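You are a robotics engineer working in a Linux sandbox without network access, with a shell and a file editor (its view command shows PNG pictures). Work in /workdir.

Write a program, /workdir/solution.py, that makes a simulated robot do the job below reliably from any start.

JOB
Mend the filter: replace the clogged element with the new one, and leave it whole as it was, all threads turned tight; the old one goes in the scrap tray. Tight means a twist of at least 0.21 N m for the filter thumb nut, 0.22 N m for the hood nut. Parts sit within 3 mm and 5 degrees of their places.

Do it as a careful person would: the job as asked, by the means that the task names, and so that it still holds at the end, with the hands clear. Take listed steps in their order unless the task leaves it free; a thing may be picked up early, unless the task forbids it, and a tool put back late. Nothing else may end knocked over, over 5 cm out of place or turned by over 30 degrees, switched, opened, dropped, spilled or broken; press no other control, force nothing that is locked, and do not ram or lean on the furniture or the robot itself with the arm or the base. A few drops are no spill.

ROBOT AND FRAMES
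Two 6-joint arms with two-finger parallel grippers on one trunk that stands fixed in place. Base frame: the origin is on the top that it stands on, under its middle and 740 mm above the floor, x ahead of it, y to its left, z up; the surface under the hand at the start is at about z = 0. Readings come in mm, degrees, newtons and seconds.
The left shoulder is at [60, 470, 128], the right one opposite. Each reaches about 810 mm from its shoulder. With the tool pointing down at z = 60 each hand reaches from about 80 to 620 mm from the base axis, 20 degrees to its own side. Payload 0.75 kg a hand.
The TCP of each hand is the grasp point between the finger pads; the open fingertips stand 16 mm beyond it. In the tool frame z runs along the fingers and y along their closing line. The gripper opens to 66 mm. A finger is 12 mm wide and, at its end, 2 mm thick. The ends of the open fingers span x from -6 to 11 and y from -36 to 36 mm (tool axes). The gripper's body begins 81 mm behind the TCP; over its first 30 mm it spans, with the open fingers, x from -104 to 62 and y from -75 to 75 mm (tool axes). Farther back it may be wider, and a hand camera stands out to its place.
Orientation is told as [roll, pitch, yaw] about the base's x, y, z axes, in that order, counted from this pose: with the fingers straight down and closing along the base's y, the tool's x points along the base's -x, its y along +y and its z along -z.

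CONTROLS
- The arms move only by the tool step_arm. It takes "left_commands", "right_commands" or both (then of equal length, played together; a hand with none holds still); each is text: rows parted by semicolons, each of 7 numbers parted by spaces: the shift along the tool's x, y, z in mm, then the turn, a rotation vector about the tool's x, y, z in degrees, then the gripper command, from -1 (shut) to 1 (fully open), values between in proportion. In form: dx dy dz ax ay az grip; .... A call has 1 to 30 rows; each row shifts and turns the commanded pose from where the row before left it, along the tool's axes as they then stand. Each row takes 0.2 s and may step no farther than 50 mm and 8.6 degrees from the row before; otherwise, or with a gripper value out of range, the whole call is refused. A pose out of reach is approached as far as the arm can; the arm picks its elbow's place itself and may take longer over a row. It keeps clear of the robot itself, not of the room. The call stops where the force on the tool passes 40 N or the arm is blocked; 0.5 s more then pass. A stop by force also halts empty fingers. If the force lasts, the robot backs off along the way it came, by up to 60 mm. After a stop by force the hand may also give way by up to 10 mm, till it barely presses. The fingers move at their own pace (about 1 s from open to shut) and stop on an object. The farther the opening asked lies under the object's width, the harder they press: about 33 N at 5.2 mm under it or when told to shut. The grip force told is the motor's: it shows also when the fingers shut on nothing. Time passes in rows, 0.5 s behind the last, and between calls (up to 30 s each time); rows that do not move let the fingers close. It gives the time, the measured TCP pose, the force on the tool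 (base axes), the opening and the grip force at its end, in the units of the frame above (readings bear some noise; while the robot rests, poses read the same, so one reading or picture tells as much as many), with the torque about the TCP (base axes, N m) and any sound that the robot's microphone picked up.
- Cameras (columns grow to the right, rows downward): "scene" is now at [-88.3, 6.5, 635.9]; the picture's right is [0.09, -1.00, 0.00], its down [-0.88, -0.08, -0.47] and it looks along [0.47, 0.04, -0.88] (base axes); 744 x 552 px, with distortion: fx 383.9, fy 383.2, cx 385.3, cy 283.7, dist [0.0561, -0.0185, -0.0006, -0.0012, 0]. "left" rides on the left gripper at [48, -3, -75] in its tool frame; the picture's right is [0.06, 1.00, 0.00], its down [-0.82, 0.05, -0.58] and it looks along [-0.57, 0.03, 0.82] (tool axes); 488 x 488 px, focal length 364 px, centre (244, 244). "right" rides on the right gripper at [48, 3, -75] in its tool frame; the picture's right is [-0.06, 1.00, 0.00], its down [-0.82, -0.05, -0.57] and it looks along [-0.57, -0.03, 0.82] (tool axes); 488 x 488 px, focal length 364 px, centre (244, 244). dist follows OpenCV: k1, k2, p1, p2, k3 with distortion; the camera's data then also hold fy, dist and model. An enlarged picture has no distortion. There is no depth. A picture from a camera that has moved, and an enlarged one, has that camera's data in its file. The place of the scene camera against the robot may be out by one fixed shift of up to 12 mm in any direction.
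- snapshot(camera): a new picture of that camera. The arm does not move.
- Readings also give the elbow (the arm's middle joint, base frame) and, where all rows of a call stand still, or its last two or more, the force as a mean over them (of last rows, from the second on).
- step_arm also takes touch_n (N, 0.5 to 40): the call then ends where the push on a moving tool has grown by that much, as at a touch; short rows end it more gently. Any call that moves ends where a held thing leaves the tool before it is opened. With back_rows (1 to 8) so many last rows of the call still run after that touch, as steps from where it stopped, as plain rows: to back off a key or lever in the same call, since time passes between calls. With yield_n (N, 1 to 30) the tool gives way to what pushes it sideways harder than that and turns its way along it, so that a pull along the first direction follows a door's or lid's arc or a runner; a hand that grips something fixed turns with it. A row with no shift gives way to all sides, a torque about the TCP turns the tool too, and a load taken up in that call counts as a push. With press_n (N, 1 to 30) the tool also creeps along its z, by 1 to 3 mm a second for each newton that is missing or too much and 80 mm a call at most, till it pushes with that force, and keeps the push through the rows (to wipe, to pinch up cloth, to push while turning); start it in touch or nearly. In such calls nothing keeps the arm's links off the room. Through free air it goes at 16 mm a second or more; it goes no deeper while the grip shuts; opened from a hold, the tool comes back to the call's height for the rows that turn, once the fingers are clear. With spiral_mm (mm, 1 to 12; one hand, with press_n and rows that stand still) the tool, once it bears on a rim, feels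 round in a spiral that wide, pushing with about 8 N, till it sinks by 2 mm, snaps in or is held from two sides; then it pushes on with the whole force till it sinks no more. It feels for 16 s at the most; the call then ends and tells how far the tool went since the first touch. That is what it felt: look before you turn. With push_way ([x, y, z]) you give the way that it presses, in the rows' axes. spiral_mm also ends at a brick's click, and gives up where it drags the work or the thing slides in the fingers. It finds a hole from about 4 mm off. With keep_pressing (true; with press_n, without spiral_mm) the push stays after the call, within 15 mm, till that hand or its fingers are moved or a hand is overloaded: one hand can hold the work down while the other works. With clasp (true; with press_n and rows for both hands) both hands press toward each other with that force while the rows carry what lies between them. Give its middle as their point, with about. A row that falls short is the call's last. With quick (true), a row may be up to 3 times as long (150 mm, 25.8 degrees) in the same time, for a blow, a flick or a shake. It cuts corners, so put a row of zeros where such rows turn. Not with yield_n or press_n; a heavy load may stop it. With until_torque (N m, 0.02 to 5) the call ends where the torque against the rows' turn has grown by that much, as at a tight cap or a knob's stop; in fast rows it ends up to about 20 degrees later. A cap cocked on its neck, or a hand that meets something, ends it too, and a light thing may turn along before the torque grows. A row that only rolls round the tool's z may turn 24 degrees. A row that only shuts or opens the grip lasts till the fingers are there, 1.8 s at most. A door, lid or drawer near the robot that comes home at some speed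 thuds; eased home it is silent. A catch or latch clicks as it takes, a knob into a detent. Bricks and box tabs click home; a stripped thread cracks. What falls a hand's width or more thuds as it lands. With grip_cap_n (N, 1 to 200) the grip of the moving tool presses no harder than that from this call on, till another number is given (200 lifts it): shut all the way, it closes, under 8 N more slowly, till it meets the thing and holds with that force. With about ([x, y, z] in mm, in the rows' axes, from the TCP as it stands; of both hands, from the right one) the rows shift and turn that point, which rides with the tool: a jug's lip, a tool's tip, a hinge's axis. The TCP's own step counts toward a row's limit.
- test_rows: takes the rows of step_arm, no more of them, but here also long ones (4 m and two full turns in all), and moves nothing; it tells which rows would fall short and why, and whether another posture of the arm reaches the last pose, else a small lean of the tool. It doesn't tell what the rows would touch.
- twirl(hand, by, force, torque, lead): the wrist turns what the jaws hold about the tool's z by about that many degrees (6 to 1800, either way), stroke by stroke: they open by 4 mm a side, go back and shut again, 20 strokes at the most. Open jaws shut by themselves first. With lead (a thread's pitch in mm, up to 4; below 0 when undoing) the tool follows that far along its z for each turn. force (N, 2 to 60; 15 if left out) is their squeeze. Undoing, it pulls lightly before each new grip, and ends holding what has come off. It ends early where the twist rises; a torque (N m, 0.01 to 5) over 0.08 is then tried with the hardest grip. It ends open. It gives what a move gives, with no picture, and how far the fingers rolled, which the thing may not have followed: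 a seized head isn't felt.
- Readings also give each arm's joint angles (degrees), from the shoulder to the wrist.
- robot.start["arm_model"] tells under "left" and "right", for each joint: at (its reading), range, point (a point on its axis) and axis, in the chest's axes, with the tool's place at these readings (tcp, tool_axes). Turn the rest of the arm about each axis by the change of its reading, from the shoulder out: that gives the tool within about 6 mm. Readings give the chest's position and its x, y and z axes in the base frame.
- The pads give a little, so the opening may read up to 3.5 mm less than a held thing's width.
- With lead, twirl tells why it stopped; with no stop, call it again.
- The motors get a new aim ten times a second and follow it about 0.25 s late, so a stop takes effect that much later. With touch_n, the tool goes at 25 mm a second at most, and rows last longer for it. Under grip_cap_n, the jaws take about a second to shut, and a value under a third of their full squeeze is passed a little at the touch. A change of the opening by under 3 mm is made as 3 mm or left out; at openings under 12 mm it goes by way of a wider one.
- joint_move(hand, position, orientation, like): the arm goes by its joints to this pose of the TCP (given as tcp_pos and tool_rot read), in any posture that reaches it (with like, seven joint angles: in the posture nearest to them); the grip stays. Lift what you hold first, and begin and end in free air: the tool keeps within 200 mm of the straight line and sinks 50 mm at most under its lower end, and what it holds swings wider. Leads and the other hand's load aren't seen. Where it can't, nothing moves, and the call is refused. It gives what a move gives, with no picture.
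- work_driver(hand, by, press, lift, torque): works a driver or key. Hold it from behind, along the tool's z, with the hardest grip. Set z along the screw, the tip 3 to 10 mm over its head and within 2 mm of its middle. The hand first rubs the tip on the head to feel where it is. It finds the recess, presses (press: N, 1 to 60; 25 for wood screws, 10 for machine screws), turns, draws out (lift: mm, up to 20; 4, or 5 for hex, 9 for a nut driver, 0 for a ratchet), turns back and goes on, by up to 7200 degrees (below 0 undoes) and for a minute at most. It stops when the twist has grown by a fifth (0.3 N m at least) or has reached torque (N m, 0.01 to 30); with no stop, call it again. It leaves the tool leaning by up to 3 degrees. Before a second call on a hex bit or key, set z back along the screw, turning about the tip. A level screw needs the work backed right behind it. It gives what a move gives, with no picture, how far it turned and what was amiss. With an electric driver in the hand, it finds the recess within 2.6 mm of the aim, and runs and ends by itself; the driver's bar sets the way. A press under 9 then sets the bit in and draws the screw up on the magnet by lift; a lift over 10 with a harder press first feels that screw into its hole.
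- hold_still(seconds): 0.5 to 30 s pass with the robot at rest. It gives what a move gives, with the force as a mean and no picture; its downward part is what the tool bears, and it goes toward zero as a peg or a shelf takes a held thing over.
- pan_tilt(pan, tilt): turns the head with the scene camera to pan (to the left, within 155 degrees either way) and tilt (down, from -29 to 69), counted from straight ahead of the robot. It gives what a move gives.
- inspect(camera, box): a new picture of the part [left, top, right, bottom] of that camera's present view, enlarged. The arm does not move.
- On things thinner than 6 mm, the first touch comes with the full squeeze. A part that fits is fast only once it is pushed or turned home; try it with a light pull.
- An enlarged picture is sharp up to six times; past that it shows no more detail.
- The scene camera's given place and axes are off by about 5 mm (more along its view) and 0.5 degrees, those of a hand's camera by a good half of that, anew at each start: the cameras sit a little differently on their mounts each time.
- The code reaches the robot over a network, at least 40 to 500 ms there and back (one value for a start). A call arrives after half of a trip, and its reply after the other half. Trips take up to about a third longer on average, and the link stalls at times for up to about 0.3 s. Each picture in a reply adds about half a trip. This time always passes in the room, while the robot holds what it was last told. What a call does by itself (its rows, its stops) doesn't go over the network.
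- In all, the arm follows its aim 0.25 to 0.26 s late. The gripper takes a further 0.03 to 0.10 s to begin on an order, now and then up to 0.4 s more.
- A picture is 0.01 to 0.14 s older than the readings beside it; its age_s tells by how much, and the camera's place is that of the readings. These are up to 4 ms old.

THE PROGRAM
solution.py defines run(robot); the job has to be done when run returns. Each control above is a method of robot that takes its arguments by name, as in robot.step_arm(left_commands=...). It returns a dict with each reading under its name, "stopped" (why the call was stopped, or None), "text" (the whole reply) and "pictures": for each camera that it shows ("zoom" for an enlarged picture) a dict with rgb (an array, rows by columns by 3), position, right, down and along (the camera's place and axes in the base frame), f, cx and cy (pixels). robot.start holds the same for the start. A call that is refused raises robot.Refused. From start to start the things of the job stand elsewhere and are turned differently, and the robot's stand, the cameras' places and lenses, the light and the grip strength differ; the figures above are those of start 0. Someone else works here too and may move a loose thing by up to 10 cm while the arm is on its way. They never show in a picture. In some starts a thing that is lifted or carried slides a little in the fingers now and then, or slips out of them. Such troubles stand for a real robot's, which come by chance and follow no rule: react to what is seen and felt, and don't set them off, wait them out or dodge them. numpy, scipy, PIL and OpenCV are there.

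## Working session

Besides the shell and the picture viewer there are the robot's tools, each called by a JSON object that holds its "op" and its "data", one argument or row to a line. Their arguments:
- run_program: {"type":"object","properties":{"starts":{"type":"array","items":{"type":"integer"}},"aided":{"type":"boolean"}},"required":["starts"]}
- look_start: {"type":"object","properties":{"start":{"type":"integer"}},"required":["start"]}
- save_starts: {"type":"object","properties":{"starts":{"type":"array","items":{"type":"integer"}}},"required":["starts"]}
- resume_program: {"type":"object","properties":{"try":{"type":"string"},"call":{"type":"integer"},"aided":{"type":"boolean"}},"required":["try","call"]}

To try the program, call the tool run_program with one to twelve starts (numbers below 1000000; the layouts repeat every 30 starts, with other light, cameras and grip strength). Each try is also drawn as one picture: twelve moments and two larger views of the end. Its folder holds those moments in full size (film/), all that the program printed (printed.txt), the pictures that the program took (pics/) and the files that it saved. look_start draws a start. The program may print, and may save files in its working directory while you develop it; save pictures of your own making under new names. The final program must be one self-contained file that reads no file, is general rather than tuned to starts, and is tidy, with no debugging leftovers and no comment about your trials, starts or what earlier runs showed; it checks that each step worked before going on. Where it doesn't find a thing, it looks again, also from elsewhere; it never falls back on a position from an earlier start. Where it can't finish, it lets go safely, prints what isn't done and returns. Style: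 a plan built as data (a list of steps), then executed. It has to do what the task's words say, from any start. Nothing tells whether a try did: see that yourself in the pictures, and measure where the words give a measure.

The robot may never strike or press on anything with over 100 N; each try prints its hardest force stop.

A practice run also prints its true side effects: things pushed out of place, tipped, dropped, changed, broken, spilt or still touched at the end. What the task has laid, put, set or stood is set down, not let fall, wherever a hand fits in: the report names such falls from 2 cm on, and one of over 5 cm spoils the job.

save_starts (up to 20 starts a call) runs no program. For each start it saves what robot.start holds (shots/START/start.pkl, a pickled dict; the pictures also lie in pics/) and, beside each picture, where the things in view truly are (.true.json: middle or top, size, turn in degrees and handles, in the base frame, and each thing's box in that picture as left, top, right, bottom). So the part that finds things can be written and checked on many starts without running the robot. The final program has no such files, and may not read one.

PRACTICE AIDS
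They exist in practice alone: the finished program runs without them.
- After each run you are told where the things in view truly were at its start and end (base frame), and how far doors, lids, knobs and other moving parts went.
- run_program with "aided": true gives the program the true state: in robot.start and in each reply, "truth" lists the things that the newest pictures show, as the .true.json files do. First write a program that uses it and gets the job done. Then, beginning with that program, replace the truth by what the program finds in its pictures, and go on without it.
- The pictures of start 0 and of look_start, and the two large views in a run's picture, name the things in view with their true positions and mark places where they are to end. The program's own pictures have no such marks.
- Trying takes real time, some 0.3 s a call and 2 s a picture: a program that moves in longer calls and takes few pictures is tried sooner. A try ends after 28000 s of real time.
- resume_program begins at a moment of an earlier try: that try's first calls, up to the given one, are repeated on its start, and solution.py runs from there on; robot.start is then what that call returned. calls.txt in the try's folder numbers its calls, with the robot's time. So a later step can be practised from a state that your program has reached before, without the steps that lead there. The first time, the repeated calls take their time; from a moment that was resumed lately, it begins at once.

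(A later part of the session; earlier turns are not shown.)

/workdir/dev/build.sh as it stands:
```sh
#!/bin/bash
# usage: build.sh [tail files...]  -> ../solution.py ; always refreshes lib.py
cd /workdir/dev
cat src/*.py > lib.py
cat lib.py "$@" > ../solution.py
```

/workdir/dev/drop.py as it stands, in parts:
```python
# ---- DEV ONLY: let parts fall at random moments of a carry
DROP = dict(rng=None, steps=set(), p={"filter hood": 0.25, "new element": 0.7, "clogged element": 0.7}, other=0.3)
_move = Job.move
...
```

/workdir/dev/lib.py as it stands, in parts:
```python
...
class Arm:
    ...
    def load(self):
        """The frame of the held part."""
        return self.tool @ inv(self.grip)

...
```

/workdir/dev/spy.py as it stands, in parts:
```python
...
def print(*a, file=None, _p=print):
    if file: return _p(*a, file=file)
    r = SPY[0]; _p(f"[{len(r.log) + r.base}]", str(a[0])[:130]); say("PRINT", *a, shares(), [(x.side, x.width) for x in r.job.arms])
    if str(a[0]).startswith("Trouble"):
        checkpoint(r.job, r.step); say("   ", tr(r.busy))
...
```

{"op": "run_program", "data": {
  "starts": [122,123,124,125,126,127,128,129,130,131,132,133]
}}

```text
start 122: the program ran to its end; ended at 1568 s after 873 calls; force stops 0; side effects: none; picture: runs/042_start122/film.png
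truly, at the start (base frame, mm): new element middle [376.0, 14.0, 23.0], turned -8.0 degrees; baffle disc middle [270.0, -50.0, 78.0], turned -90.0 degrees; charcoal cartridge middle [270.0, -50.0, 92.0], turned -90.0 degrees; filter hood middle [270.0, -50.0, 85.0], turned -90.0 degrees; hood nut middle [270.0, -50.0, 160.0], turned -90.0 degrees; clogged element middle [270.0, -50.0, 51.0], turned -90.0 degrees; scrap tray top [147.0, 75.0, 4.0], turned -90.0 degrees; scrap tray middle [147.0, 75.0, 15.0], turned -90.0 degrees; filter leaflet middle [615.0, -62.0, 133.0], turned -97.0 degrees
truly, at the end (base frame, mm): new element middle [271.0, -50.0, 51.0], turned 5.0 degrees; baffle disc middle [270.0, -49.0, 78.0], turned -90.0 degrees; charcoal cartridge middle [270.0, -49.0, 92.0], turned -92.0 degrees; clamp disc middle [270.0, -49.0, 106.0], turned -81.0 degrees; filter hood middle [270.0, -49.0, 85.0], turned -91.0 degrees; filter thumb nut middle [270.0, -50.0, 118.0], turned 34.0 degrees; hood nut middle [270.0, -50.0, 160.0], turned -22.0 degrees; clogged element middle [148.0, 79.0, 27.0], turned -72.0 degrees; scrap tray top [147.0, 76.0, 4.0], turned -90.0 degrees
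Trouble: the clamp disc is not where it was.
The filter is mended.

start 123: the program ran to its end; ended at 1788 s after 943 calls; force stops 0; side effects: none; picture: runs/042_start123/film.png
truly, at the start (base frame, mm): new element middle [164.0, -207.0, 23.0], turned 103.0 degrees; baffle disc middle [220.0, 0.0, 78.0], turned -90.0 degrees; charcoal cartridge middle [220.0, 0.0, 92.0], turned -90.0 degrees; filter hood middle [220.0, 0.0, 85.0], turned -90.0 degrees; hood nut middle [220.0, 0.0, 160.0], turned -90.0 degrees; clogged element middle [220.0, 0.0, 51.0], turned -90.0 degrees; scrap tray top [227.0, 161.0, 4.0], turned -92.0 degrees; filter leaflet middle [441.0, -137.0, 133.0], turned -102.0 degrees; scrap tray middle [227.0, 161.0, 15.0], turned -92.0 degrees
truly, at the end (base frame, mm): new element middle [220.0, 1.0, 51.0], turned -152.0 degrees; baffle disc middle [220.0, 1.0, 78.0], turned -90.0 degrees; charcoal cartridge middle [220.0, 1.0, 92.0], turned -89.0 degrees; filter hood middle [220.0, 0.0, 85.0], turned -87.0 degrees; hood nut middle [220.0, 0.0, 160.0], turned -87.0 degrees; clogged element middle [226.0, 157.0, 27.0], turned -56.0 degrees
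Trouble: the new element is not where it was.
The filter is mended.

start 124: the program ran to its end; ended at 1815 s after 854 calls; force stops 0; side effects: none; picture: runs/042_start124/film.png
truly, at the start (base frame, mm): new element middle [357.0, -164.0, 23.0], turned -147.0 degrees; baffle disc middle [270.0, -50.0, 78.0], turned -90.0 degrees; charcoal cartridge middle [270.0, -50.0, 92.0], turned -90.0 degrees; filter hood middle [270.0, -50.0, 85.0], turned -90.0 degrees; hood nut middle [270.0, -50.0, 160.0], turned -90.0 degrees; clogged element middle [270.0, -50.0, 51.0], turned -90.0 degrees; scrap tray top [141.0, 169.0, 4.0], turned -117.0 degrees; scrap tray middle [141.0, 169.0, 15.0], turned -117.0 degrees; filter leaflet middle [571.0, -181.0, 133.0], turned -100.0 degrees
truly, at the end (base frame, mm): new element middle [270.0, -49.0, 51.0], turned -155.0 degrees; baffle disc middle [269.0, -50.0, 78.0], turned -90.0 degrees; charcoal cartridge middle [270.0, -49.0, 92.0], turned -111.0 degrees; filter hood middle [270.0, -50.0, 85.0], turned -90.0 degrees; hood nut middle [270.0, -50.0, 160.0], turned -25.0 degrees; clogged element middle [137.0, 168.0, 27.0], turned -46.0 degrees; scrap tray top [142.0, 167.0, 4.0], turned -117.0 degrees
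Trouble: the charcoal cartridge is not where it was.
The filter is mended.

start 125: the program ran to its end; ended at 1787 s after 849 calls; force stops 0; side effects: none; picture: runs/042_start125/film.png
truly, at the start (base frame, mm): new element middle [261.0, -258.0, 23.0], turned 143.0 degrees; baffle disc middle [270.0, -50.0, 78.0], turned -90.0 degrees; charcoal cartridge middle [270.0, -50.0, 92.0], turned -90.0 degrees; filter hood middle [270.0, -50.0, 85.0], turned -90.0 degrees; hood nut middle [270.0, -50.0, 160.0], turned -90.0 degrees; clogged element middle [270.0, -50.0, 51.0], turned -90.0 degrees; scrap tray top [257.0, 208.0, 4.0], turned -73.0 degrees; scrap tray middle [257.0, 208.0, 15.0], turned -73.0 degrees; filter leaflet middle [589.0, 25.0, 133.0], turned -78.0 degrees
truly, at the end (base frame, mm): new element middle [270.0, -49.0, 51.0], turned 84.0 degrees; baffle disc middle [270.0, -50.0, 78.0], turned -89.0 degrees; charcoal cartridge middle [270.0, -50.0, 92.0], turned -90.0 degrees; filter hood middle [270.0, -50.0, 85.0], turned -92.0 degrees; hood nut middle [270.0, -50.0, 160.0], turned -30.0 degrees; clogged element middle [257.0, 205.0, 27.0], turned -24.0 degrees; scrap tray top [258.0, 208.0, 4.0], turned -73.0 degrees; scrap tray middle [258.0, 208.0, 15.0], turned -73.0 degrees
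The filter is mended.

start 126: the program ran to its end; ended at 1661 s after 873 calls; force stops 0; side effects: none; picture: runs/042_start126/film.png
truly, at the start (base frame, mm): new element middle [130.0, -123.0, 23.0], turned -63.0 degrees; baffle disc middle [220.0, 0.0, 78.0], turned -90.0 degrees; charcoal cartridge middle [220.0, 0.0, 92.0], turned -90.0 degrees; filter hood middle [220.0, 0.0, 85.0], turned -90.0 degrees; hood nut middle [220.0, 0.0, 160.0], turned -90.0 degrees; clogged element middle [220.0, 0.0, 51.0], turned -90.0 degrees; scrap tray top [291.0, 161.0, 4.0], turned -80.0 degrees; scrap tray middle [291.0, 161.0, 15.0], turned -80.0 degrees; filter leaflet middle [565.0, 94.0, 133.0], turned -74.0 degrees
truly, at the end (base frame, mm): new element middle [220.0, 1.0, 51.0], turned -96.0 degrees; baffle disc middle [220.0, -1.0, 78.0], turned -88.0 degrees; charcoal cartridge middle [221.0, 0.0, 92.0], turned -90.0 degrees; filter hood middle [220.0, 1.0, 85.0], turned -92.0 degrees; hood nut middle [220.0, 0.0, 160.0], turned -36.0 degrees; clogged element middle [291.0, 157.0, 27.0], turned -48.0 degrees; scrap tray top [293.0, 160.0, 4.0], turned -80.0 degrees
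The filter is mended.

start 127: the program ran to its end; ended at 1916 s after 869 calls; force stops 0; side effects: none; picture: runs/042_start127/film.png
truly, at the start (base frame, mm): new element middle [123.0, -226.0, 23.0], turned -30.0 degrees; baffle disc middle [170.0, -50.0, 78.0], turned -90.0 degrees; charcoal cartridge middle [170.0, -50.0, 92.0], turned -90.0 degrees; filter hood middle [170.0, -50.0, 85.0], turned -90.0 degrees; hood nut middle [170.0, -50.0, 160.0], turned -90.0 degrees; clogged element middle [170.0, -50.0, 51.0], turned -90.0 degrees; scrap tray top [274.0, 130.0, 4.0], turned -84.0 degrees; filter leaflet middle [494.0, 13.0, 133.0], turned -99.0 degrees; scrap tray middle [274.0, 130.0, 15.0], turned -84.0 degrees
truly, at the end (base frame, mm): new element middle [171.0, -50.0, 51.0], turned -131.0 degrees; baffle disc middle [169.0, -50.0, 78.0], turned -90.0 degrees; charcoal cartridge middle [169.0, -51.0, 92.0], turned -90.0 degrees; filter hood middle [170.0, -50.0, 85.0], turned -90.0 degrees; hood nut middle [170.0, -50.0, 160.0], turned -53.0 degrees; clogged element middle [270.0, 126.0, 27.0], turned -46.0 degrees; scrap tray top [274.0, 129.0, 4.0], turned -84.0 degrees; gasket carton middle [600.0, -600.0, 35.0], turned -95.0 degrees
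The filter is mended.

start 128: the program ran to its end; ended at 1578 s after 867 calls; force stops 0; side effects: none; picture: runs/042_start128/film.png
truly, at the start (base frame, mm): new element middle [475.0, -133.0, 23.0], turned 47.0 degrees; baffle disc middle [270.0, -50.0, 78.0], turned -90.0 degrees; charcoal cartridge middle [270.0, -50.0, 92.0], turned -90.0 degrees; filter hood middle [270.0, -50.0, 85.0], turned -90.0 degrees; hood nut middle [270.0, -50.0, 160.0], turned -90.0 degrees; clogged element middle [270.0, -50.0, 51.0], turned -90.0 degrees; scrap tray top [285.0, 178.0, 4.0], turned -87.0 degrees; scrap tray middle [285.0, 178.0, 15.0], turned -87.0 degrees
truly, at the end (base frame, mm): new element middle [270.0, -49.0, 51.0], turned 72.0 degrees; baffle disc middle [270.0, -49.0, 78.0], turned -90.0 degrees; charcoal cartridge middle [270.0, -49.0, 92.0], turned -99.0 degrees; filter hood middle [271.0, -50.0, 85.0], turned -97.0 degrees; hood nut middle [270.0, -50.0, 160.0], turned -9.0 degrees; clogged element middle [288.0, 173.0, 27.0], turned -47.0 degrees; scrap tray top [287.0, 177.0, 4.0], turned -87.0 degrees
Trouble: the hood nut is not where it was.
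The filter is mended.

start 129: the program ran to its end; ended at 1920 s after 985 calls; force stops 0; side effects: none; picture: runs/042_start129/film.png
truly, at the start (base frame, mm): new element middle [121.0, -171.0, 23.0], turned 83.0 degrees; baffle disc middle [220.0, 0.0, 78.0], turned -90.0 degrees; charcoal cartridge middle [220.0, 0.0, 92.0], turned -90.0 degrees; filter hood middle [220.0, 0.0, 85.0], turned -90.0 degrees; hood nut middle [220.0, 0.0, 160.0], turned -90.0 degrees; clogged element middle [220.0, 0.0, 51.0], turned -90.0 degrees; scrap tray top [240.0, 219.0, 4.0], turned -88.0 degrees; scrap tray middle [240.0, 219.0, 15.0], turned -88.0 degrees; filter leaflet middle [476.0, -93.0, 133.0], turned -84.0 degrees
truly, at the end (base frame, mm): new element middle [220.0, 0.0, 51.0], turned 26.0 degrees; baffle disc middle [220.0, -1.0, 78.0], turned -89.0 degrees; charcoal cartridge middle [221.0, 0.0, 92.0], turned -87.0 degrees; filter hood middle [220.0, -1.0, 85.0], turned -162.0 degrees; hood nut middle [220.0, 0.0, 160.0], turned -111.0 degrees; clogged element middle [240.0, 214.0, 27.0], turned -23.0 degrees; scrap tray middle [242.0, 218.0, 15.0], turned -88.0 degrees
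Trouble: the left arm was stopped (stopped in row 17 (left hand): the held thing left the tool; the commanded pose is now the measured one).
The filter is mended.

start 130: the program ran to its end; ended at 1546 s after 833 calls; force stops 0; side effects: none; picture: runs/042_start130/film.png
truly, at the start (base frame, mm): new element middle [296.0, -173.0, 23.0], turned 78.0 degrees; baffle disc middle [270.0, -50.0, 78.0], turned -90.0 degrees; charcoal cartridge middle [270.0, -50.0, 92.0], turned -90.0 degrees; filter hood middle [270.0, -50.0, 85.0], turned -90.0 degrees; hood nut middle [270.0, -50.0, 160.0], turned -90.0 degrees; clogged element middle [270.0, -50.0, 51.0], turned -90.0 degrees; scrap tray top [336.0, 160.0, 4.0], turned -99.0 degrees; scrap tray middle [336.0, 160.0, 15.0], turned -99.0 degrees; filter leaflet middle [606.0, 64.0, 133.0], turned -108.0 degrees
truly, at the end (base frame, mm): new element middle [270.0, -49.0, 51.0], turned 64.0 degrees; baffle disc middle [271.0, -50.0, 78.0], turned -66.0 degrees; charcoal cartridge middle [270.0, -49.0, 92.0], turned -89.0 degrees; filter hood middle [271.0, -50.0, 85.0], turned -92.0 degrees; hood nut middle [270.0, -50.0, 160.0], turned -28.0 degrees; clogged element middle [330.0, 154.0, 27.0], turned -45.0 degrees; scrap tray top [337.0, 160.0, 4.0], turned -99.0 degrees
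The filter is mended.

start 131: the program ran to its end; ended at 1631 s after 846 calls; force stops 0; side effects: none; picture: runs/042_start131/film.png
truly, at the start (base frame, mm): new element middle [104.0, -137.0, 23.0], turned 62.0 degrees; baffle disc middle [270.0, -50.0, 78.0], turned -90.0 degrees; charcoal cartridge middle [270.0, -50.0, 92.0], turned -90.0 degrees; filter hood middle [270.0, -50.0, 85.0], turned -90.0 degrees; hood nut middle [270.0, -50.0, 160.0], turned -90.0 degrees; clogged element middle [270.0, -50.0, 51.0], turned -90.0 degrees; scrap tray top [329.0, 183.0, 4.0], turned -59.0 degrees; filter leaflet middle [542.0, -157.0, 133.0], turned -88.0 degrees; scrap tray middle [329.0, 183.0, 15.0], turned -59.0 degrees
truly, at the end (base frame, mm): new element middle [270.0, -49.0, 51.0], turned -9.0 degrees; baffle disc middle [269.0, -50.0, 78.0], turned -90.0 degrees; charcoal cartridge middle [270.0, -49.0, 92.0], turned -91.0 degrees; filter hood middle [270.0, -50.0, 85.0], turned -91.0 degrees; hood nut middle [270.0, -50.0, 160.0], turned -22.0 degrees; clogged element middle [327.0, 177.0, 27.0], turned -45.0 degrees; scrap tray top [329.0, 182.0, 4.0], turned -59.0 degrees
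The filter is mended.

start 132: the program ran to its end; ended at 2166 s after 1012 calls; force stops 0; side effects: none; picture: runs/042_start132/film.png
truly, at the start (base frame, mm): new element middle [127.0, 39.0, 23.0], turned -80.0 degrees; baffle disc middle [270.0, 0.0, 78.0], turned -90.0 degrees; charcoal cartridge middle [270.0, 0.0, 92.0], turned -90.0 degrees; filter hood middle [270.0, 0.0, 85.0], turned -90.0 degrees; hood nut middle [270.0, 0.0, 160.0], turned -90.0 degrees; clogged element middle [270.0, 0.0, 51.0], turned -90.0 degrees; scrap tray top [310.0, 245.0, 4.0], turned -103.0 degrees; scrap tray middle [310.0, 245.0, 15.0], turned -103.0 degrees; filter leaflet middle [533.0, 76.0, 133.0], turned -97.0 degrees
truly, at the end (base frame, mm): new element middle [270.0, 1.0, 51.0], turned -99.0 degrees; baffle disc middle [270.0, 1.0, 78.0], turned -90.0 degrees; charcoal cartridge middle [270.0, 0.0, 92.0], turned -102.0 degrees; filter hood middle [269.0, 0.0, 85.0], turned 144.0 degrees; hood nut middle [270.0, 0.0, 160.0], turned -21.0 degrees; clogged element middle [307.0, 243.0, 27.0], turned -17.0 degrees; scrap tray top [312.0, 244.0, 4.0], turned -103.0 degrees; scrap tray middle [312.0, 244.0, 15.0], turned -103.0 degrees
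Trouble: the charcoal cartridge is not where it was.
Trouble: the right arm was stopped (stopped in row 12 (right hand): the held thing left the tool; the commanded pose is now the measured one).
The filter is mended.

start 133: the program ran to its end; ended at 1718 s after 894 calls; force stops 0; side effects: none; picture: runs/042_start133/film.png
truly, at the start (base frame, mm): new element middle [184.0, 143.0, 23.0], turned -177.0 degrees; baffle disc middle [270.0, 50.0, 78.0], turned -90.0 degrees; charcoal cartridge middle [270.0, 50.0, 92.0], turned -90.0 degrees; filter hood middle [270.0, 50.0, 85.0], turned -90.0 degrees; hood nut middle [270.0, 50.0, 160.0], turned -90.0 degrees; clogged element middle [270.0, 50.0, 51.0], turned -90.0 degrees; scrap tray top [239.0, 273.0, 4.0], turned -67.0 degrees; scrap tray middle [239.0, 273.0, 15.0], turned -67.0 degrees; filter leaflet middle [509.0, 173.0, 133.0], turned -104.0 degrees
truly, at the end (base frame, mm): new element middle [270.0, 49.0, 51.0], turned 114.0 degrees; baffle disc middle [270.0, 49.0, 78.0], turned -89.0 degrees; charcoal cartridge middle [270.0, 49.0, 92.0], turned -88.0 degrees; filter hood middle [270.0, 50.0, 85.0], turned -85.0 degrees; hood nut middle [270.0, 50.0, 160.0], turned -44.0 degrees; clogged element middle [236.0, 272.0, 27.0], turned 1.0 degrees; scrap tray top [240.0, 273.0, 4.0], turned -67.0 degrees; scrap tray middle [240.0, 273.0, 15.0], turned -67.0 degrees
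Trouble: the filter hood is not where it was.
The filter is mended.
```

View /workdir/runs/042_start132/film.png

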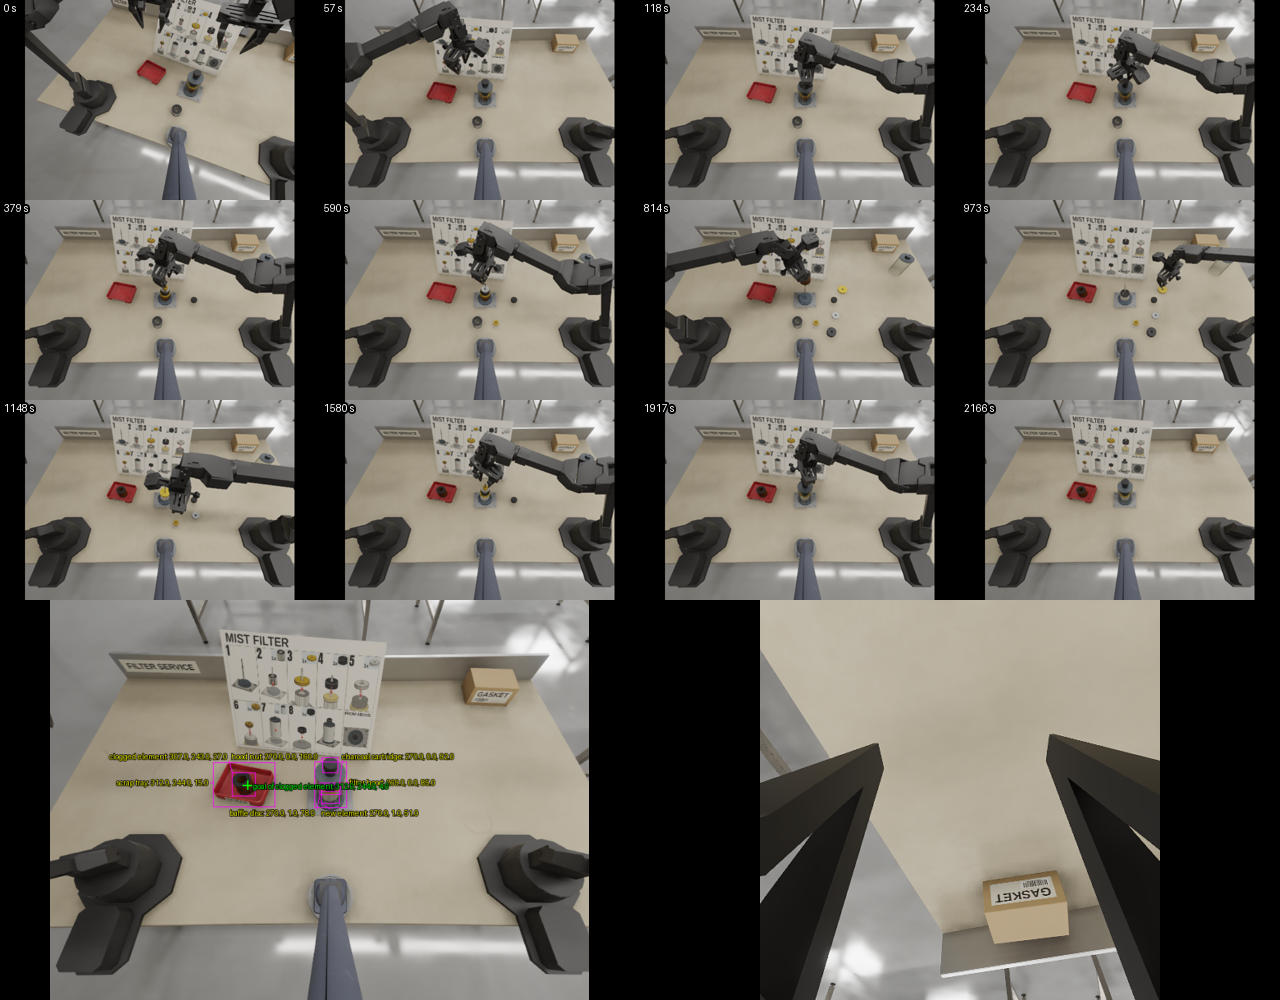

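```bash
cd /workdir/runs; ls 042_start132 042_start132/film; cmp ../solution.py ../dev/lib.py && echo clean
```

```text
042_start132:
calls.txt
film
film.png
pics
printed.txt
solution.py

042_start132/film:
00_0s.png
01_57s.png
02_118s.png
03_234s.png
04_379s.png
05_590s.png
06_814s.png
07_973s.png
08_1148s.png
09_1580s.png
10_1917s.png
11_2166s.png
clean
```

```bash
cd /workdir/dev; sed -i 's/p={"filter hood": 0.25, "new element": 0.7, "clogged element": 0.7}, other=0.3/p={"filter hood": 0.1, "new element": 0.4, "clogged element": 0.4, "charcoal cartridge": 0.7, "hood nut": 0.6, "filter thumb nut": 0.6}, other=0.0/' drop.py; head -2 drop.py | cut -c1-220; ./build.sh spy.py drop.py
```

```text
# ---- DEV ONLY: let parts fall at random moments of a carry
DROP = dict(rng=None, steps=set(), p={"filter hood": 0.1, "new element": 0.4, "clogged element": 0.4, "charcoal cartridge": 0.7, "hood nut": 0.6, "filter thumb nut": 0.6}, other=0.0)
```

{"op": "run_program", "data": {
  "starts": [134,135,136,137,138,139,140,141,142,143,144,145],
  "aided": true
}}

```text
start 134: the program ran to its end; ended at 797 s after 438 calls; force stops 0; side effects: none; picture: runs/043_start134/film.png
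truly, at the start (base frame, mm): new element middle [363.0, -256.0, 23.0], turned -11.0 degrees; baffle disc middle [270.0, -100.0, 78.0], turned -90.0 degrees; charcoal cartridge middle [270.0, -100.0, 92.0], turned -90.0 degrees; filter hood middle [270.0, -100.0, 85.0], turned -90.0 degrees; hood nut middle [270.0, -100.0, 160.0], turned -90.0 degrees; clogged element middle [270.0, -100.0, 51.0], turned -90.0 degrees; scrap tray top [195.0, 157.0, 4.0], turned -89.0 degrees; filter leaflet middle [568.0, -169.0, 133.0], turned -84.0 degrees
truly, at the end (base frame, mm): new element middle [363.0, -256.0, 23.0], turned -11.0 degrees; baffle disc middle [270.0, -100.0, 78.0], turned -90.0 degrees; charcoal cartridge middle [270.0, -100.0, 92.0], turned -89.0 degrees; clamp disc middle [115.0, -200.0, 5.0], turned -73.0 degrees; filter hood middle [440.0, -596.0, 65.0], turned -167.0 degrees; filter thumb nut middle [261.0, -264.0, 7.0], turned 0.0 degrees; hood nut middle [141.0, -116.0, 10.0], turned 122.0 degrees; clogged element middle [270.0, -100.0, 51.0], turned -90.0 degrees; scrap tray top [195.0, 157.0, 4.0], turned -89.0 degrees
[99] Trouble: dropped hood nut.
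[271] Trouble: dropped charcoal cartridge.
[303] Trouble: the charcoal cartridge has fallen out of reach.
[335] Trouble: the charcoal cartridge has fallen out of reach.
[371] Trouble: the charcoal cartridge has fallen out of reach.
[395] Trouble: the charcoal cartridge has fallen out of reach.
[431] Trouble: the left arm was stopped (a row fell short).
[438] Not done: take off the charcoal cartridge; take off the baffle disc; put the clogged element in the scrap tray; put on the new ele

start 135: the program ran to its end; ended at 2060 s after 1049 calls; force stops 0; side effects: mist element old was dropped, not set down; picture: runs/043_start135/film.png
truly, at the start (base frame, mm): new element middle [327.0, -244.0, 23.0], turned 35.0 degrees; baffle disc middle [270.0, -100.0, 78.0], turned -90.0 degrees; charcoal cartridge middle [270.0, -100.0, 92.0], turned -90.0 degrees; filter hood middle [270.0, -100.0, 85.0], turned -90.0 degrees; hood nut middle [270.0, -100.0, 160.0], turned -90.0 degrees; clogged element middle [270.0, -100.0, 51.0], turned -90.0 degrees; scrap tray top [237.0, 120.0, 4.0], turned -96.0 degrees; filter leaflet middle [613.0, -196.0, 133.0], turned -102.0 degrees
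truly, at the end (base frame, mm): new element middle [270.0, -99.0, 51.0], turned 25.0 degrees; baffle disc middle [271.0, -100.0, 78.0], turned -91.0 degrees; charcoal cartridge middle [270.0, -99.0, 92.0], turned -4.0 degrees; filter hood middle [271.0, -100.0, 85.0], turned -91.0 degrees; hood nut middle [270.0, -100.0, 160.0], turned -116.0 degrees; clogged element middle [211.0, 122.0, 27.0], turned -76.0 degrees; scrap tray top [237.0, 120.0, 4.0], turned -96.0 degrees
[94] Trouble: dropped hood nut.
[322] Trouble: dropped clogged element.
[472] Trouble: the charcoal cartridge is not where it was.
[603] Trouble: dropped filter thumb nut.
[645] Trouble: the filter thumb nut sits askew in the fingers.
[1049] The filter is mended.

start 136: the program ran to its end; ended at 2161 s after 986 calls; force stops 0; side effects: none; picture: runs/043_start136/film.png
truly, at the start (base frame, mm): new element middle [181.0, -257.0, 23.0], turned 16.0 degrees; baffle disc middle [170.0, -100.0, 78.0], turned -90.0 degrees; charcoal cartridge middle [170.0, -100.0, 92.0], turned -90.0 degrees; filter hood middle [170.0, -100.0, 85.0], turned -90.0 degrees; hood nut middle [170.0, -100.0, 160.0], turned -90.0 degrees; clogged element middle [170.0, -100.0, 51.0], turned -90.0 degrees; scrap tray top [162.0, 78.0, 4.0], turned -53.0 degrees; filter leaflet middle [448.0, -138.0, 133.0], turned -94.0 degrees
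truly, at the end (base frame, mm): new element middle [170.0, -99.0, 51.0], turned -66.0 degrees; baffle disc middle [170.0, -100.0, 78.0], turned -145.0 degrees; charcoal cartridge middle [170.0, -100.0, 92.0], turned 169.0 degrees; clamp disc middle [170.0, -100.0, 106.0], turned -175.0 degrees; filter hood middle [171.0, -100.0, 85.0], turned 37.0 degrees; filter thumb nut middle [170.0, -100.0, 118.0], turned -58.0 degrees; hood nut middle [170.0, -100.0, 160.0], turned 34.0 degrees; clogged element middle [161.0, 80.0, 27.0], turned -109.0 degrees; scrap tray top [162.0, 78.0, 4.0], turned -53.0 degrees
[101] Trouble: dropped hood nut.
[219] Trouble: dropped filter thumb nut.
[258] Trouble: the filter thumb nut is not properly held.
[364] Trouble: dropped charcoal cartridge.
[756] Trouble: dropped filter hood.
[986] The filter is mended.

start 137: the program ran to its end; ended at 1838 s after 1006 calls; force stops 1, the hardest at 40 N; side effects: none; picture: runs/043_start137/film.png
truly, at the start (base frame, mm): new element middle [177.0, -243.0, 23.0], turned 68.0 degrees; baffle disc middle [170.0, -50.0, 78.0], turned -90.0 degrees; charcoal cartridge middle [170.0, -50.0, 92.0], turned -90.0 degrees; filter hood middle [170.0, -50.0, 85.0], turned -90.0 degrees; hood nut middle [170.0, -50.0, 160.0], turned -90.0 degrees; clogged element middle [170.0, -50.0, 51.0], turned -90.0 degrees; scrap tray top [106.0, 180.0, 4.0], turned -120.0 degrees; filter leaflet middle [492.0, -143.0, 133.0], turned -106.0 degrees
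truly, at the end (base frame, mm): new element middle [169.0, -49.0, 51.0], turned -30.0 degrees; baffle disc middle [170.0, -49.0, 78.0], turned -89.0 degrees; charcoal cartridge middle [170.0, -49.0, 92.0], turned -126.0 degrees; filter hood middle [170.0, -49.0, 85.0], turned -88.0 degrees; filter thumb nut middle [170.0, -50.0, 118.0], turned -83.0 degrees; hood nut middle [170.0, -50.0, 160.0], turned -27.0 degrees; clogged element middle [108.0, 175.0, 27.0], turned -19.0 degrees; scrap tray top [107.0, 179.0, 4.0], turned -120.0 degrees; gasket carton middle [600.0, -600.0, 35.0], turned -95.0 degrees
[95] Trouble: dropped hood nut.
[263] Trouble: dropped charcoal cartridge.
[371] Trouble: dropped new element.
[640] Trouble: dropped filter thumb nut.
[1006] The filter is mended.

start 138: the program ran to its end; ended at 412 s after 216 calls; force stops 0; side effects: none; picture: runs/043_start138/film.png
truly, at the start (base frame, mm): new element middle [184.0, -177.0, 23.0], turned -148.0 degrees; baffle disc middle [170.0, -50.0, 78.0], turned -90.0 degrees; charcoal cartridge middle [170.0, -50.0, 92.0], turned -90.0 degrees; filter hood middle [170.0, -50.0, 85.0], turned -90.0 degrees; hood nut middle [170.0, -50.0, 160.0], turned -90.0 degrees; clogged element middle [170.0, -50.0, 51.0], turned -90.0 degrees; scrap tray top [194.0, 191.0, 4.0], turned -115.0 degrees; filter leaflet middle [426.0, -173.0, 133.0], turned -101.0 degrees; scrap tray middle [194.0, 191.0, 15.0], turned -115.0 degrees
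truly, at the end (base frame, mm): new element middle [147.0, -201.0, 23.0], turned -147.0 degrees; baffle disc middle [170.0, -50.0, 78.0], turned -90.0 degrees; charcoal cartridge middle [170.0, -50.0, 92.0], turned -90.0 degrees; clamp disc middle [170.0, -50.0, 107.0], turned -90.0 degrees; filter hood middle [301.0, 85.0, 38.0], turned -16.0 degrees; filter thumb nut middle [170.0, -50.0, 118.0], turned -90.0 degrees; hood nut middle [99.0, -208.0, 10.0], turned 41.0 degrees; clogged element middle [170.0, -50.0, 51.0], turned -90.0 degrees; scrap tray top [191.0, 193.0, 4.0], turned -116.0 degrees; filter leaflet middle [427.0, -173.0, 133.0], turned -102.0 degrees; scrap tray middle [191.0, 193.0, 15.0], turned -116.0 degrees
[132] Trouble: dropped filter hood.
[149] Trouble: the filter hood has fallen out of reach.
[164] Trouble: the filter hood has fallen out of reach.
[180] Trouble: the filter hood has fallen out of reach.
[196] Trouble: the filter hood has fallen out of reach.
[212] Trouble: the filter hood has fallen out of reach.
[216] Not done: take off the hood; take off the thumb nut; take off the clamp disc; take off the charcoal cartridge; take off the baffle

start 139: the program ran to its end; ended at 1902 s after 1028 calls; force stops 0; side effects: none; picture: runs/043_start139/film.png
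truly, at the start (base frame, mm): new element middle [170.0, -128.0, 23.0], turned 106.0 degrees; baffle disc middle [220.0, 0.0, 78.0], turned -90.0 degrees; charcoal cartridge middle [220.0, 0.0, 92.0], turned -90.0 degrees; filter hood middle [220.0, 0.0, 85.0], turned -90.0 degrees; hood nut middle [220.0, 0.0, 160.0], turned -90.0 degrees; clogged element middle [220.0, 0.0, 51.0], turned -90.0 degrees; scrap tray top [151.0, 161.0, 4.0], turned -57.0 degrees; filter leaflet middle [451.0, 131.0, 133.0], turned -75.0 degrees; scrap tray middle [151.0, 161.0, 15.0], turned -57.0 degrees
truly, at the end (base frame, mm): new element middle [220.0, 1.0, 51.0], turned 81.0 degrees; baffle disc middle [220.0, 1.0, 78.0], turned -94.0 degrees; charcoal cartridge middle [219.0, 0.0, 92.0], turned -93.0 degrees; filter hood middle [220.0, -1.0, 85.0], turned -89.0 degrees; hood nut middle [220.0, 0.0, 160.0], turned -136.0 degrees; clogged element middle [148.0, 157.0, 27.0], turned -43.0 degrees; scrap tray top [153.0, 159.0, 4.0], turned -57.0 degrees
[111] Trouble: dropped hood nut.
[277] Trouble: dropped filter thumb nut.
[319] Trouble: the filter thumb nut is not properly held.
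[733] Trouble: dropped filter thumb nut.
[1028] The filter is mended.

start 140: the program ran to its end; ended at 1966 s after 1101 calls; force stops 0; side effects: none; picture: runs/043_start140/film.png
truly, at the start (base frame, mm): new element middle [201.0, -153.0, 23.0], turned 5.0 degrees; baffle disc middle [170.0, 0.0, 78.0], turned -90.0 degrees; charcoal cartridge middle [170.0, 0.0, 92.0], turned -90.0 degrees; filter hood middle [170.0, 0.0, 85.0], turned -90.0 degrees; hood nut middle [170.0, 0.0, 160.0], turned -90.0 degrees; clogged element middle [170.0, 0.0, 51.0], turned -90.0 degrees; scrap tray top [75.0, 251.0, 4.0], turned -90.0 degrees; scrap tray middle [75.0, 251.0, 15.0], turned -90.0 degrees; filter leaflet middle [516.0, -24.0, 133.0], turned -88.0 degrees; gasket carton middle [600.0, -550.0, 35.0], turned -95.0 degrees
truly, at the end (base frame, mm): new element middle [169.0, 0.0, 51.0], turned -84.0 degrees; baffle disc middle [170.0, -1.0, 78.0], turned -94.0 degrees; charcoal cartridge middle [171.0, 0.0, 92.0], turned -170.0 degrees; filter hood middle [170.0, -1.0, 85.0], turned -91.0 degrees; hood nut middle [170.0, 0.0, 160.0], turned -102.0 degrees; clogged element middle [75.0, 252.0, 27.0], turned 159.0 degrees; scrap tray top [74.0, 252.0, 4.0], turned -90.0 degrees; scrap tray middle [74.0, 252.0, 15.0], turned -90.0 degrees; gasket carton middle [600.0, -550.0, 35.0], turned -95.0 degrees
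[232] Trouble: dropped filter thumb nut.
[343] Trouble: dropped charcoal cartridge.
[431] Trouble: the new element is not where it was.
[473] Trouble: dropped new element.
[631] Trouble: dropped charcoal cartridge.
[969] Trouble: dropped hood nut.
[1101] The filter is mended.

start 141: the program ran to its end; ended at 1045 s after 561 calls; force stops 0; side effects: none; picture: runs/043_start141/film.png
truly, at the start (base frame, mm): new element middle [148.0, -297.0, 23.0], turned -41.0 degrees; baffle disc middle [270.0, -100.0, 78.0], turned -90.0 degrees; charcoal cartridge middle [270.0, -100.0, 92.0], turned -90.0 degrees; filter hood middle [270.0, -100.0, 85.0], turned -90.0 degrees; hood nut middle [270.0, -100.0, 160.0], turned -90.0 degrees; clogged element middle [270.0, -100.0, 51.0], turned -90.0 degrees; scrap tray top [156.0, 32.0, 4.0], turned -96.0 degrees; filter leaflet middle [494.0, -111.0, 133.0], turned -84.0 degrees
truly, at the end (base frame, mm): 
[208] Trouble: dropped filter thumb nut.
[275] Trouble: dropped charcoal cartridge.
[340] Trouble: dropped clogged element.
[412] Trouble: the right arm was stopped (a row fell short).
[440] Trouble: the right arm was stopped (a row fell short).
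[469] Trouble: the right arm was stopped (a row fell short).
[497] Trouble: the right arm was stopped (a row fell short).
[525] Trouble: the right arm was stopped (a row fell short).
[554] Trouble: the right arm was stopped (a row fell short).
[561] Not done: put on the new element; put on the baffle disc; put on the charcoal cartridge; put on the clamp disc; start the thumb nu

start 142: the program ran to its end; ended at 975 s after 546 calls; force stops 0; side effects: mist element old was dropped, not set down; picture: runs/043_start142/film.png
truly, at the start (base frame, mm): new element middle [215.0, -162.0, 23.0], turned 43.0 degrees; baffle disc middle [170.0, 0.0, 78.0], turned -90.0 degrees; charcoal cartridge middle [170.0, 0.0, 92.0], turned -90.0 degrees; filter hood middle [170.0, 0.0, 85.0], turned -90.0 degrees; hood nut middle [170.0, 0.0, 160.0], turned -90.0 degrees; clogged element middle [170.0, 0.0, 51.0], turned -90.0 degrees; scrap tray top [66.0, 225.0, 4.0], turned -110.0 degrees; filter leaflet middle [461.0, 3.0, 133.0], turned -78.0 degrees; scrap tray middle [66.0, 225.0, 15.0], turned -110.0 degrees; gasket carton middle [600.0, -550.0, 35.0], turned -95.0 degrees
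truly, at the end (base frame, mm): 
[114] Trouble: dropped hood nut.
[333] Trouble: dropped charcoal cartridge.
[399] Trouble: dropped clogged element.
[430] Trouble: the clogged element has fallen out of reach.
[459] Trouble: the clogged element has fallen out of reach.
[485] Trouble: the clogged element has fallen out of reach.
[512] Trouble: the clogged element has fallen out of reach.
[542] Trouble: the clogged element has fallen out of reach.
[546] Not done: put the clogged element in the scrap tray; put on the new element; put on the baffle disc; put on the charcoal cartridge

start 143: the program ran to its end; ended at 1704 s after 1036 calls; force stops 0; side effects: mist element old was dropped, not set down; picture: runs/043_start143/film.png
truly, at the start (base frame, mm): new element middle [189.0, -320.0, 23.0], turned -45.0 degrees; baffle disc middle [270.0, -100.0, 78.0], turned -90.0 degrees; charcoal cartridge middle [270.0, -100.0, 92.0], turned -90.0 degrees; filter hood middle [270.0, -100.0, 85.0], turned -90.0 degrees; hood nut middle [270.0, -100.0, 160.0], turned -90.0 degrees; clogged element middle [270.0, -100.0, 51.0], turned -90.0 degrees; scrap tray top [157.0, 130.0, 4.0], turned -130.0 degrees; filter leaflet middle [512.0, -234.0, 133.0], turned -98.0 degrees
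truly, at the end (base frame, mm): new element middle [271.0, -99.0, 51.0], turned -122.0 degrees; baffle disc middle [269.0, -99.0, 78.0], turned -87.0 degrees; charcoal cartridge middle [293.0, -238.0, 17.0], turned 91.0 degrees; clamp disc middle [123.0, -185.0, 5.0], turned -74.0 degrees; filter hood middle [446.0, -613.0, 65.0], turned -168.0 degrees; filter thumb nut middle [271.0, -265.0, 7.0], turned -117.0 degrees; hood nut middle [124.0, -95.0, 10.0], turned 20.0 degrees; clogged element middle [154.0, 140.0, 27.0], turned -66.0 degrees; scrap tray top [157.0, 130.0, 4.0], turned -130.0 degrees
[109] Trouble: dropped hood nut.
[270] Trouble: dropped filter thumb nut.
[307] Trouble: the filter thumb nut is not properly held.
[408] Trouble: dropped charcoal cartridge.
[475] Trouble: dropped clogged element.
[506] Trouble: the new element is not where it was.
[552] Trouble: dropped new element.
[724] Trouble: dropped charcoal cartridge.
[795] Trouble: the charcoal cartridge is not where it was.
[847] Trouble: the charcoal cartridge is not where it was.
[905] Trouble: the charcoal cartridge is not where it was.
[955] Trouble: the charcoal cartridge is not where it was.
[1030] Trouble: the charcoal cartridge is not where it was.
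[1036] Not done: put on the charcoal cartridge; put on the clamp disc; start the thumb nut; tighten the thumb nut; put on the hood; start

start 144: the program ran to its end; ended at 1940 s after 1177 calls; force stops 0; side effects: mist nut on the floor; picture: runs/043_start144/film.png
truly, at the start (base frame, mm): new element middle [320.0, -257.0, 23.0], turned 6.0 degrees; baffle disc middle [270.0, -100.0, 78.0], turned -90.0 degrees; charcoal cartridge middle [270.0, -100.0, 92.0], turned -90.0 degrees; filter hood middle [270.0, -100.0, 85.0], turned -90.0 degrees; hood nut middle [270.0, -100.0, 160.0], turned -90.0 degrees; clogged element middle [270.0, -100.0, 51.0], turned -90.0 degrees; scrap tray top [290.0, 93.0, 4.0], turned -83.0 degrees; filter leaflet middle [620.0, -149.0, 133.0], turned -87.0 degrees
truly, at the end (base frame, mm): new element middle [270.0, -99.0, 51.0], turned 7.0 degrees; baffle disc middle [269.0, -100.0, 78.0], turned -90.0 degrees; charcoal cartridge middle [270.0, -101.0, 92.0], turned -90.0 degrees; clamp disc middle [270.0, -101.0, 107.0], turned -115.0 degrees; filter hood middle [455.0, -611.0, 65.0], turned -167.0 degrees; hood nut middle [113.0, -140.0, 10.0], turned 103.0 degrees; clogged element middle [276.0, 95.0, 27.0], turned -81.0 degrees; scrap tray top [290.0, 93.0, 4.0], turned -83.0 degrees
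[216] Trouble: dropped filter thumb nut.
[344] Trouble: dropped clogged element.
[389] Trouble: dropped new element.
[647] Trouble: dropped filter thumb nut.
[753] Trouble: the filter thumb nut is not to be seen.
[857] Trouble: the filter thumb nut is not to be seen.
[959] Trouble: the filter thumb nut is not to be seen.
[1064] Trouble: the filter thumb nut is not to be seen.
[1170] Trouble: the filter thumb nut is not to be seen.
[1177] Not done: start the thumb nut; tighten the thumb nut; put on the hood; start the hood nut; tighten the hood nut; check the tray an

start 145: the program ran to its end; ended at 1087 s after 565 calls; force stops 0; side effects: mist knob on the floor; picture: runs/043_start145/film.png
truly, at the start (base frame, mm): new element middle [76.0, -226.0, 23.0], turned 152.0 degrees; baffle disc middle [220.0, -100.0, 78.0], turned -90.0 degrees; charcoal cartridge middle [220.0, -100.0, 92.0], turned -90.0 degrees; filter hood middle [220.0, -100.0, 85.0], turned -90.0 degrees; hood nut middle [220.0, -100.0, 160.0], turned -90.0 degrees; clogged element middle [220.0, -100.0, 51.0], turned -90.0 degrees; scrap tray top [140.0, 95.0, 4.0], turned -74.0 degrees; filter leaflet middle [580.0, -188.0, 133.0], turned -96.0 degrees
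truly, at the end (base frame, mm): new element middle [76.0, -226.0, 23.0], turned 152.0 degrees; baffle disc middle [220.0, -100.0, 78.0], turned -90.0 degrees; charcoal cartridge middle [220.0, -100.0, 92.0], turned -90.0 degrees; clamp disc middle [225.0, -264.0, 5.0], turned -105.0 degrees; filter hood middle [431.0, -610.0, 65.0], turned -176.0 degrees; filter thumb nut middle [77.0, -144.0, 7.0], turned 24.0 degrees; clogged element middle [220.0, -100.0, 51.0], turned -90.0 degrees; scrap tray top [140.0, 95.0, 4.0], turned -74.0 degrees
[104] Trouble: dropped hood nut.
[197] Trouble: the hood nut is not to be seen.
[405] Trouble: dropped charcoal cartridge.
[438] Trouble: the charcoal cartridge is not where it was.
[478] Trouble: the charcoal cartridge is not where it was.
[509] Trouble: the charcoal cartridge has fallen out of reach.
[531] Trouble: the charcoal cartridge has fallen out of reach.
[558] Trouble: the charcoal cartridge is not where it was.
[565] Not done: take off the charcoal cartridge; take off the baffle disc; put the clogged element in the scrap tray; put on the new ele
```

```bash
cd /workdir/dev; ./build.sh
```

```text
(no output)
```

```bash
cd /workdir/dev; for s in 134 141 143 145; do echo "#### $s"; grep -E "DROP|LANDED|PRINT Trouble|MOVED|handover|part \[.*LIES" ../runs/043_start$s/log.txt | grep -v "Trouble: dropped" | sed -E 's/PRINT Trouble: //; s/\. \[.*//; s/\.0//g' | cut -c1-170 | awk '{k=$0; sub(/^\[[0-9]+\] /,"",k); if(!(k in s)) print; s[k]=1}' | tail -12; done
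```

```text
#### 134
[99] DROP hood nut from [ 134.5 -131.1  180.5]
[110] LANDED hood nut true [141, -116] z0 tilt 0 yaw 122 | seen [([150, -124, -0], 0)] []
[271] DROP charcoal cartridge from [ 279.3 -108.   180.3]
[303] LANDED charcoal cartridge true [270, -100] z82 tilt 0 yaw -89 | seen [([664, 58, 21], 90)] []
[303] the charcoal cartridge has fallen out of reach
[371] LANDED charcoal cartridge true [270, -100] z82 tilt 0 yaw -89 | seen [([678, 63, 23], 90)] []
[429] LANDED charcoal cartridge true [270, -100] z82 tilt 0 yaw -89 | seen [([-27, 560, 24], 90)] []
[431] the left arm was stopped (a row fell short)
#### 141
[208] DROP filter thumb nut from [ 281.4 -173.5  185.5]
[224] LANDED filter thumb nut old true [269, -99] z171 tilt 0 yaw 173 | seen [([131, -282, -1], 0)] []
[275] DROP charcoal cartridge from [ 159.7 -134.5  190.8]
[297] LANDED charcoal cartridge old true [270, -100] z82 tilt 0 yaw -90 | seen [([166, -106, -2], 0)] []
[340] DROP clogged element from [269.6 -91.3 181.3]
[377] LANDED clogged element old true [270, -100] z28 tilt 0 yaw -90 | seen [] [28]
[412] the right arm was stopped (a row fell short)
[434] LANDED new element old true [148, -297] z0 tilt 0 yaw -41 | seen [([123, -328, -2], 0)] []
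[491] LANDED new element old true [148, -297] z0 tilt 0 yaw -41 | seen [([124, -330, -1], 0)] []
[519] LANDED new element old true [148, -297] z0 tilt 0 yaw -41 | seen [([122, -327, -2], 0)] []
[548] LANDED new element old true [148, -297] z0 tilt 0 yaw -41 | seen [([123, -328, -1], 0)] []
#### 143
[475] DROP clogged element from [166.  140.2  73.4]
[502] LANDED clogged element old true [270, -100] z28 tilt 0 yaw -90 | seen [([165, 147, 6], 0)] []
[506] the new element is not where it was
[531] LANDED new element old true [189, -320] z0 tilt 0 yaw -45 | seen [([214, -262, 1], 0)] []
[552] DROP new element from [283.6 -93.6 203.3]
[593] LANDED new element old true [189, -320] z0 tilt 0 yaw -45 | seen [] [28]
[724] DROP charcoal cartridge from [ 309.3 -224.   196.4]
[792] LANDED charcoal cartridge true [293, -238] z-3 tilt 20 yaw 91 | seen [([313, -228, -1], 0)] []
[795] the charcoal cartridge is not where it was
[844] LANDED charcoal cartridge true [293, -238] z-3 tilt 20 yaw 91 | seen [([478, -849, 23], 90)] []
[902] LANDED charcoal cartridge true [293, -238] z-3 tilt 20 yaw 91 | seen [([475, -844, 23], 90)] []
[952] LANDED charcoal cartridge true [293, -238] z-3 tilt 20 yaw 91 | seen [([476, -847, 23], 90)] []
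#### 145
[104] DROP hood nut from [224.8 -94.8 179.3]
[197] LANDED hood nut old true [-1683, -3] z-746 tilt 92 yaw 176 | seen [] []
[197] the hood nut is not to be seen
[223] LANDED hood nut old true [-1683, -3] z-746 tilt 92 yaw 176 | seen [([617, -604, 1], 0)] []
[405] DROP charcoal cartridge from [224.2 -90.4 179.4]
[435] LANDED charcoal cartridge true [220, -100] z82 tilt 0 yaw -90 | seen [([441, -837, 23], 90)] []
[438] the charcoal cartridge is not where it was
[474] LANDED charcoal cartridge true [220, -100] z82 tilt 0 yaw -90 | seen [([376, -853, 24], 90)] []
[509] LANDED charcoal cartridge true [220, -100] z82 tilt 0 yaw -90 | seen [([606, -583, 25], 90)] []
[509] the charcoal cartridge has fallen out of reach
[531] LANDED charcoal cartridge true [220, -100] z82 tilt 0 yaw -90 | seen [([606, -586, 25], 90)] []
[554] LANDED charcoal cartridge true [220, -100] z82 tilt 0 yaw -90 | seen [([622, -572, 23], 90)] []
```

```bash
cd /workdir/dev; grep -A14 "== put_on new element" ../runs/043_start141/log.txt | cut -c1-250; python3 - <<'EOF'
import pickle
L=pickle.load(open('../runs/043_start141/log.pkl','rb'))
print(L[411][2]['text'][:900])
EOF
```

```text
[406] == put_on new element t 777.2
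[410]   part [0.88] [ 120.7 -327.7    0.3]  old true [148.0, -297.0] z0.0 tilt 0 yaw -41.0
[412] PRINT Trouble: the right arm was stopped (a row fell short). [] [('right', 65.9), ('left', 66.0)]
[412]     old true [148.0, -297.0] z0.0 tilt 0 yaw -41.0
[421]   tray 1.00 [155.8  41.9] old true [156.0, 32.0] z0.0 tilt 0 yaw -96.0
[434]   on table scene [0.98, 0.98, 0.86, 0.85, 0.85, 0.73, 0.71, 0.7, 0.67] {'baffle disc': [305.0, -346.0, -1.0], 'charcoal cartridge': [166.0, -106.0, -2.0], 'hood nut': [126.0, -136.0, -1.0], 'clogged element': [158.0, 43.0, 4.0], 'filter hood': 
[434]   survey {'hood nut': ([126.0, -136.0, -1.0], 0), 'filter hood': ([472.0, -599.0, -2.0], 0), 'filter thumb nut': ([131.0, -282.0, -1.0], 0), 'clamp disc': ([276.0, -256.0, -1.0], 0), 'charcoal cartridge': ([166.0, -106.0, -2.0], 0), 'baffle dis
[434] LANDED new element old true [148.0, -297.0] z0.0 tilt 0 yaw -41.0 | seen [([123.0, -328.0, -2.0], 0)] []
[438]   part [0.9] [ 120.6 -327.6    0.4]  old true [148.0, -297.0] z0.0 tilt 0 yaw -41.0
[440] PRINT Trouble: the right arm was stopped (a row fell short). [] [('right', 65.9), ('left', 66.0)]
[440]     old true [148.0, -297.0] z0.0 tilt 0 yaw -41.0
[449]   tray 1.00 [155.8  41.9] old true [156.0, 32.0] z0.0 tilt 0 yaw -96.0
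[463]   on table scene [0.98, 0.98, 0.87, 0.84, 0.84, 0.73, 0.71, 0.71, 0.62] {'baffle disc': [305.0, -346.0, -1.0], 'charcoal cartridge': [166.0, -106.0, -2.0], 'hood nut': [126.0, -136.0, -1.0], 'clogged element': [158.0, 43.0, 4.0], 'filter hood':
[463]   survey {'hood nut': ([126.0, -136.0, -1.0], 0), 'filter hood': ([473.0, -599.0, -2.0], 0), 'filter thumb nut': ([131.0, -282.0, -1.0], 0), 'clamp disc': ([276.0, -256.0, -1.0], 0), 'charcoal cartridge': ([166.0, -106.0, -2.0], 0), 'baffle dis
[463] LANDED new element old true [148.0, -297.0] z0.0 tilt 0 yaw -41.0 | seen [([123.0, -328.0, -2.0], 0)] []
clock: 792.0
left_tcp_pos: [250.1, 512.2, 306.8]
left_tool_rot: [0.3, -0.6, 10.4]
left_ft_force: [0.6, 0.6, 0.1]
left_wrist_torque: [0.02, 0.01, 0.0]
left_gripper_width: 66.0
left_gripper_force: 0.0
left_joint angles: [-12.2, -29.2, 0.0, 102.3, -0.3, 106.4, -1.9]
left_elbow: [-31.9, 450.0, 419.0]
right_tcp_pos: [133.0, -343.0, 101.8]
right_tool_rot: [0.3, -25.8, 173.0]
right_ft_force: [2.1, -0.5, 6.2]
right_wrist_torque: [-0.11, 0.29, 0.05]
right_gripper_width: 65.9
right_gripper_force: 0.0
right_joint angles: [36.4, -23.4, 0.0, 142.4, 17.4, 81.0, -142.5]
right_elbow: [7.9, -507.9, 427.1]
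right hand out of reach, approached as far as the arm can: row 4 (row 4: the arm would meet the robot's body; short by 6.0 mm and 0.0 degrees)
right joints allow a turn about the tool's z of: [150.0, -30.0]
chest position: [-0.1, 0.1, 128.0]
chest axes: [[1.0, 0.0, 0.0], [0.0, 1.0, 0.0], [0.0, 0.0, 1.0]
```

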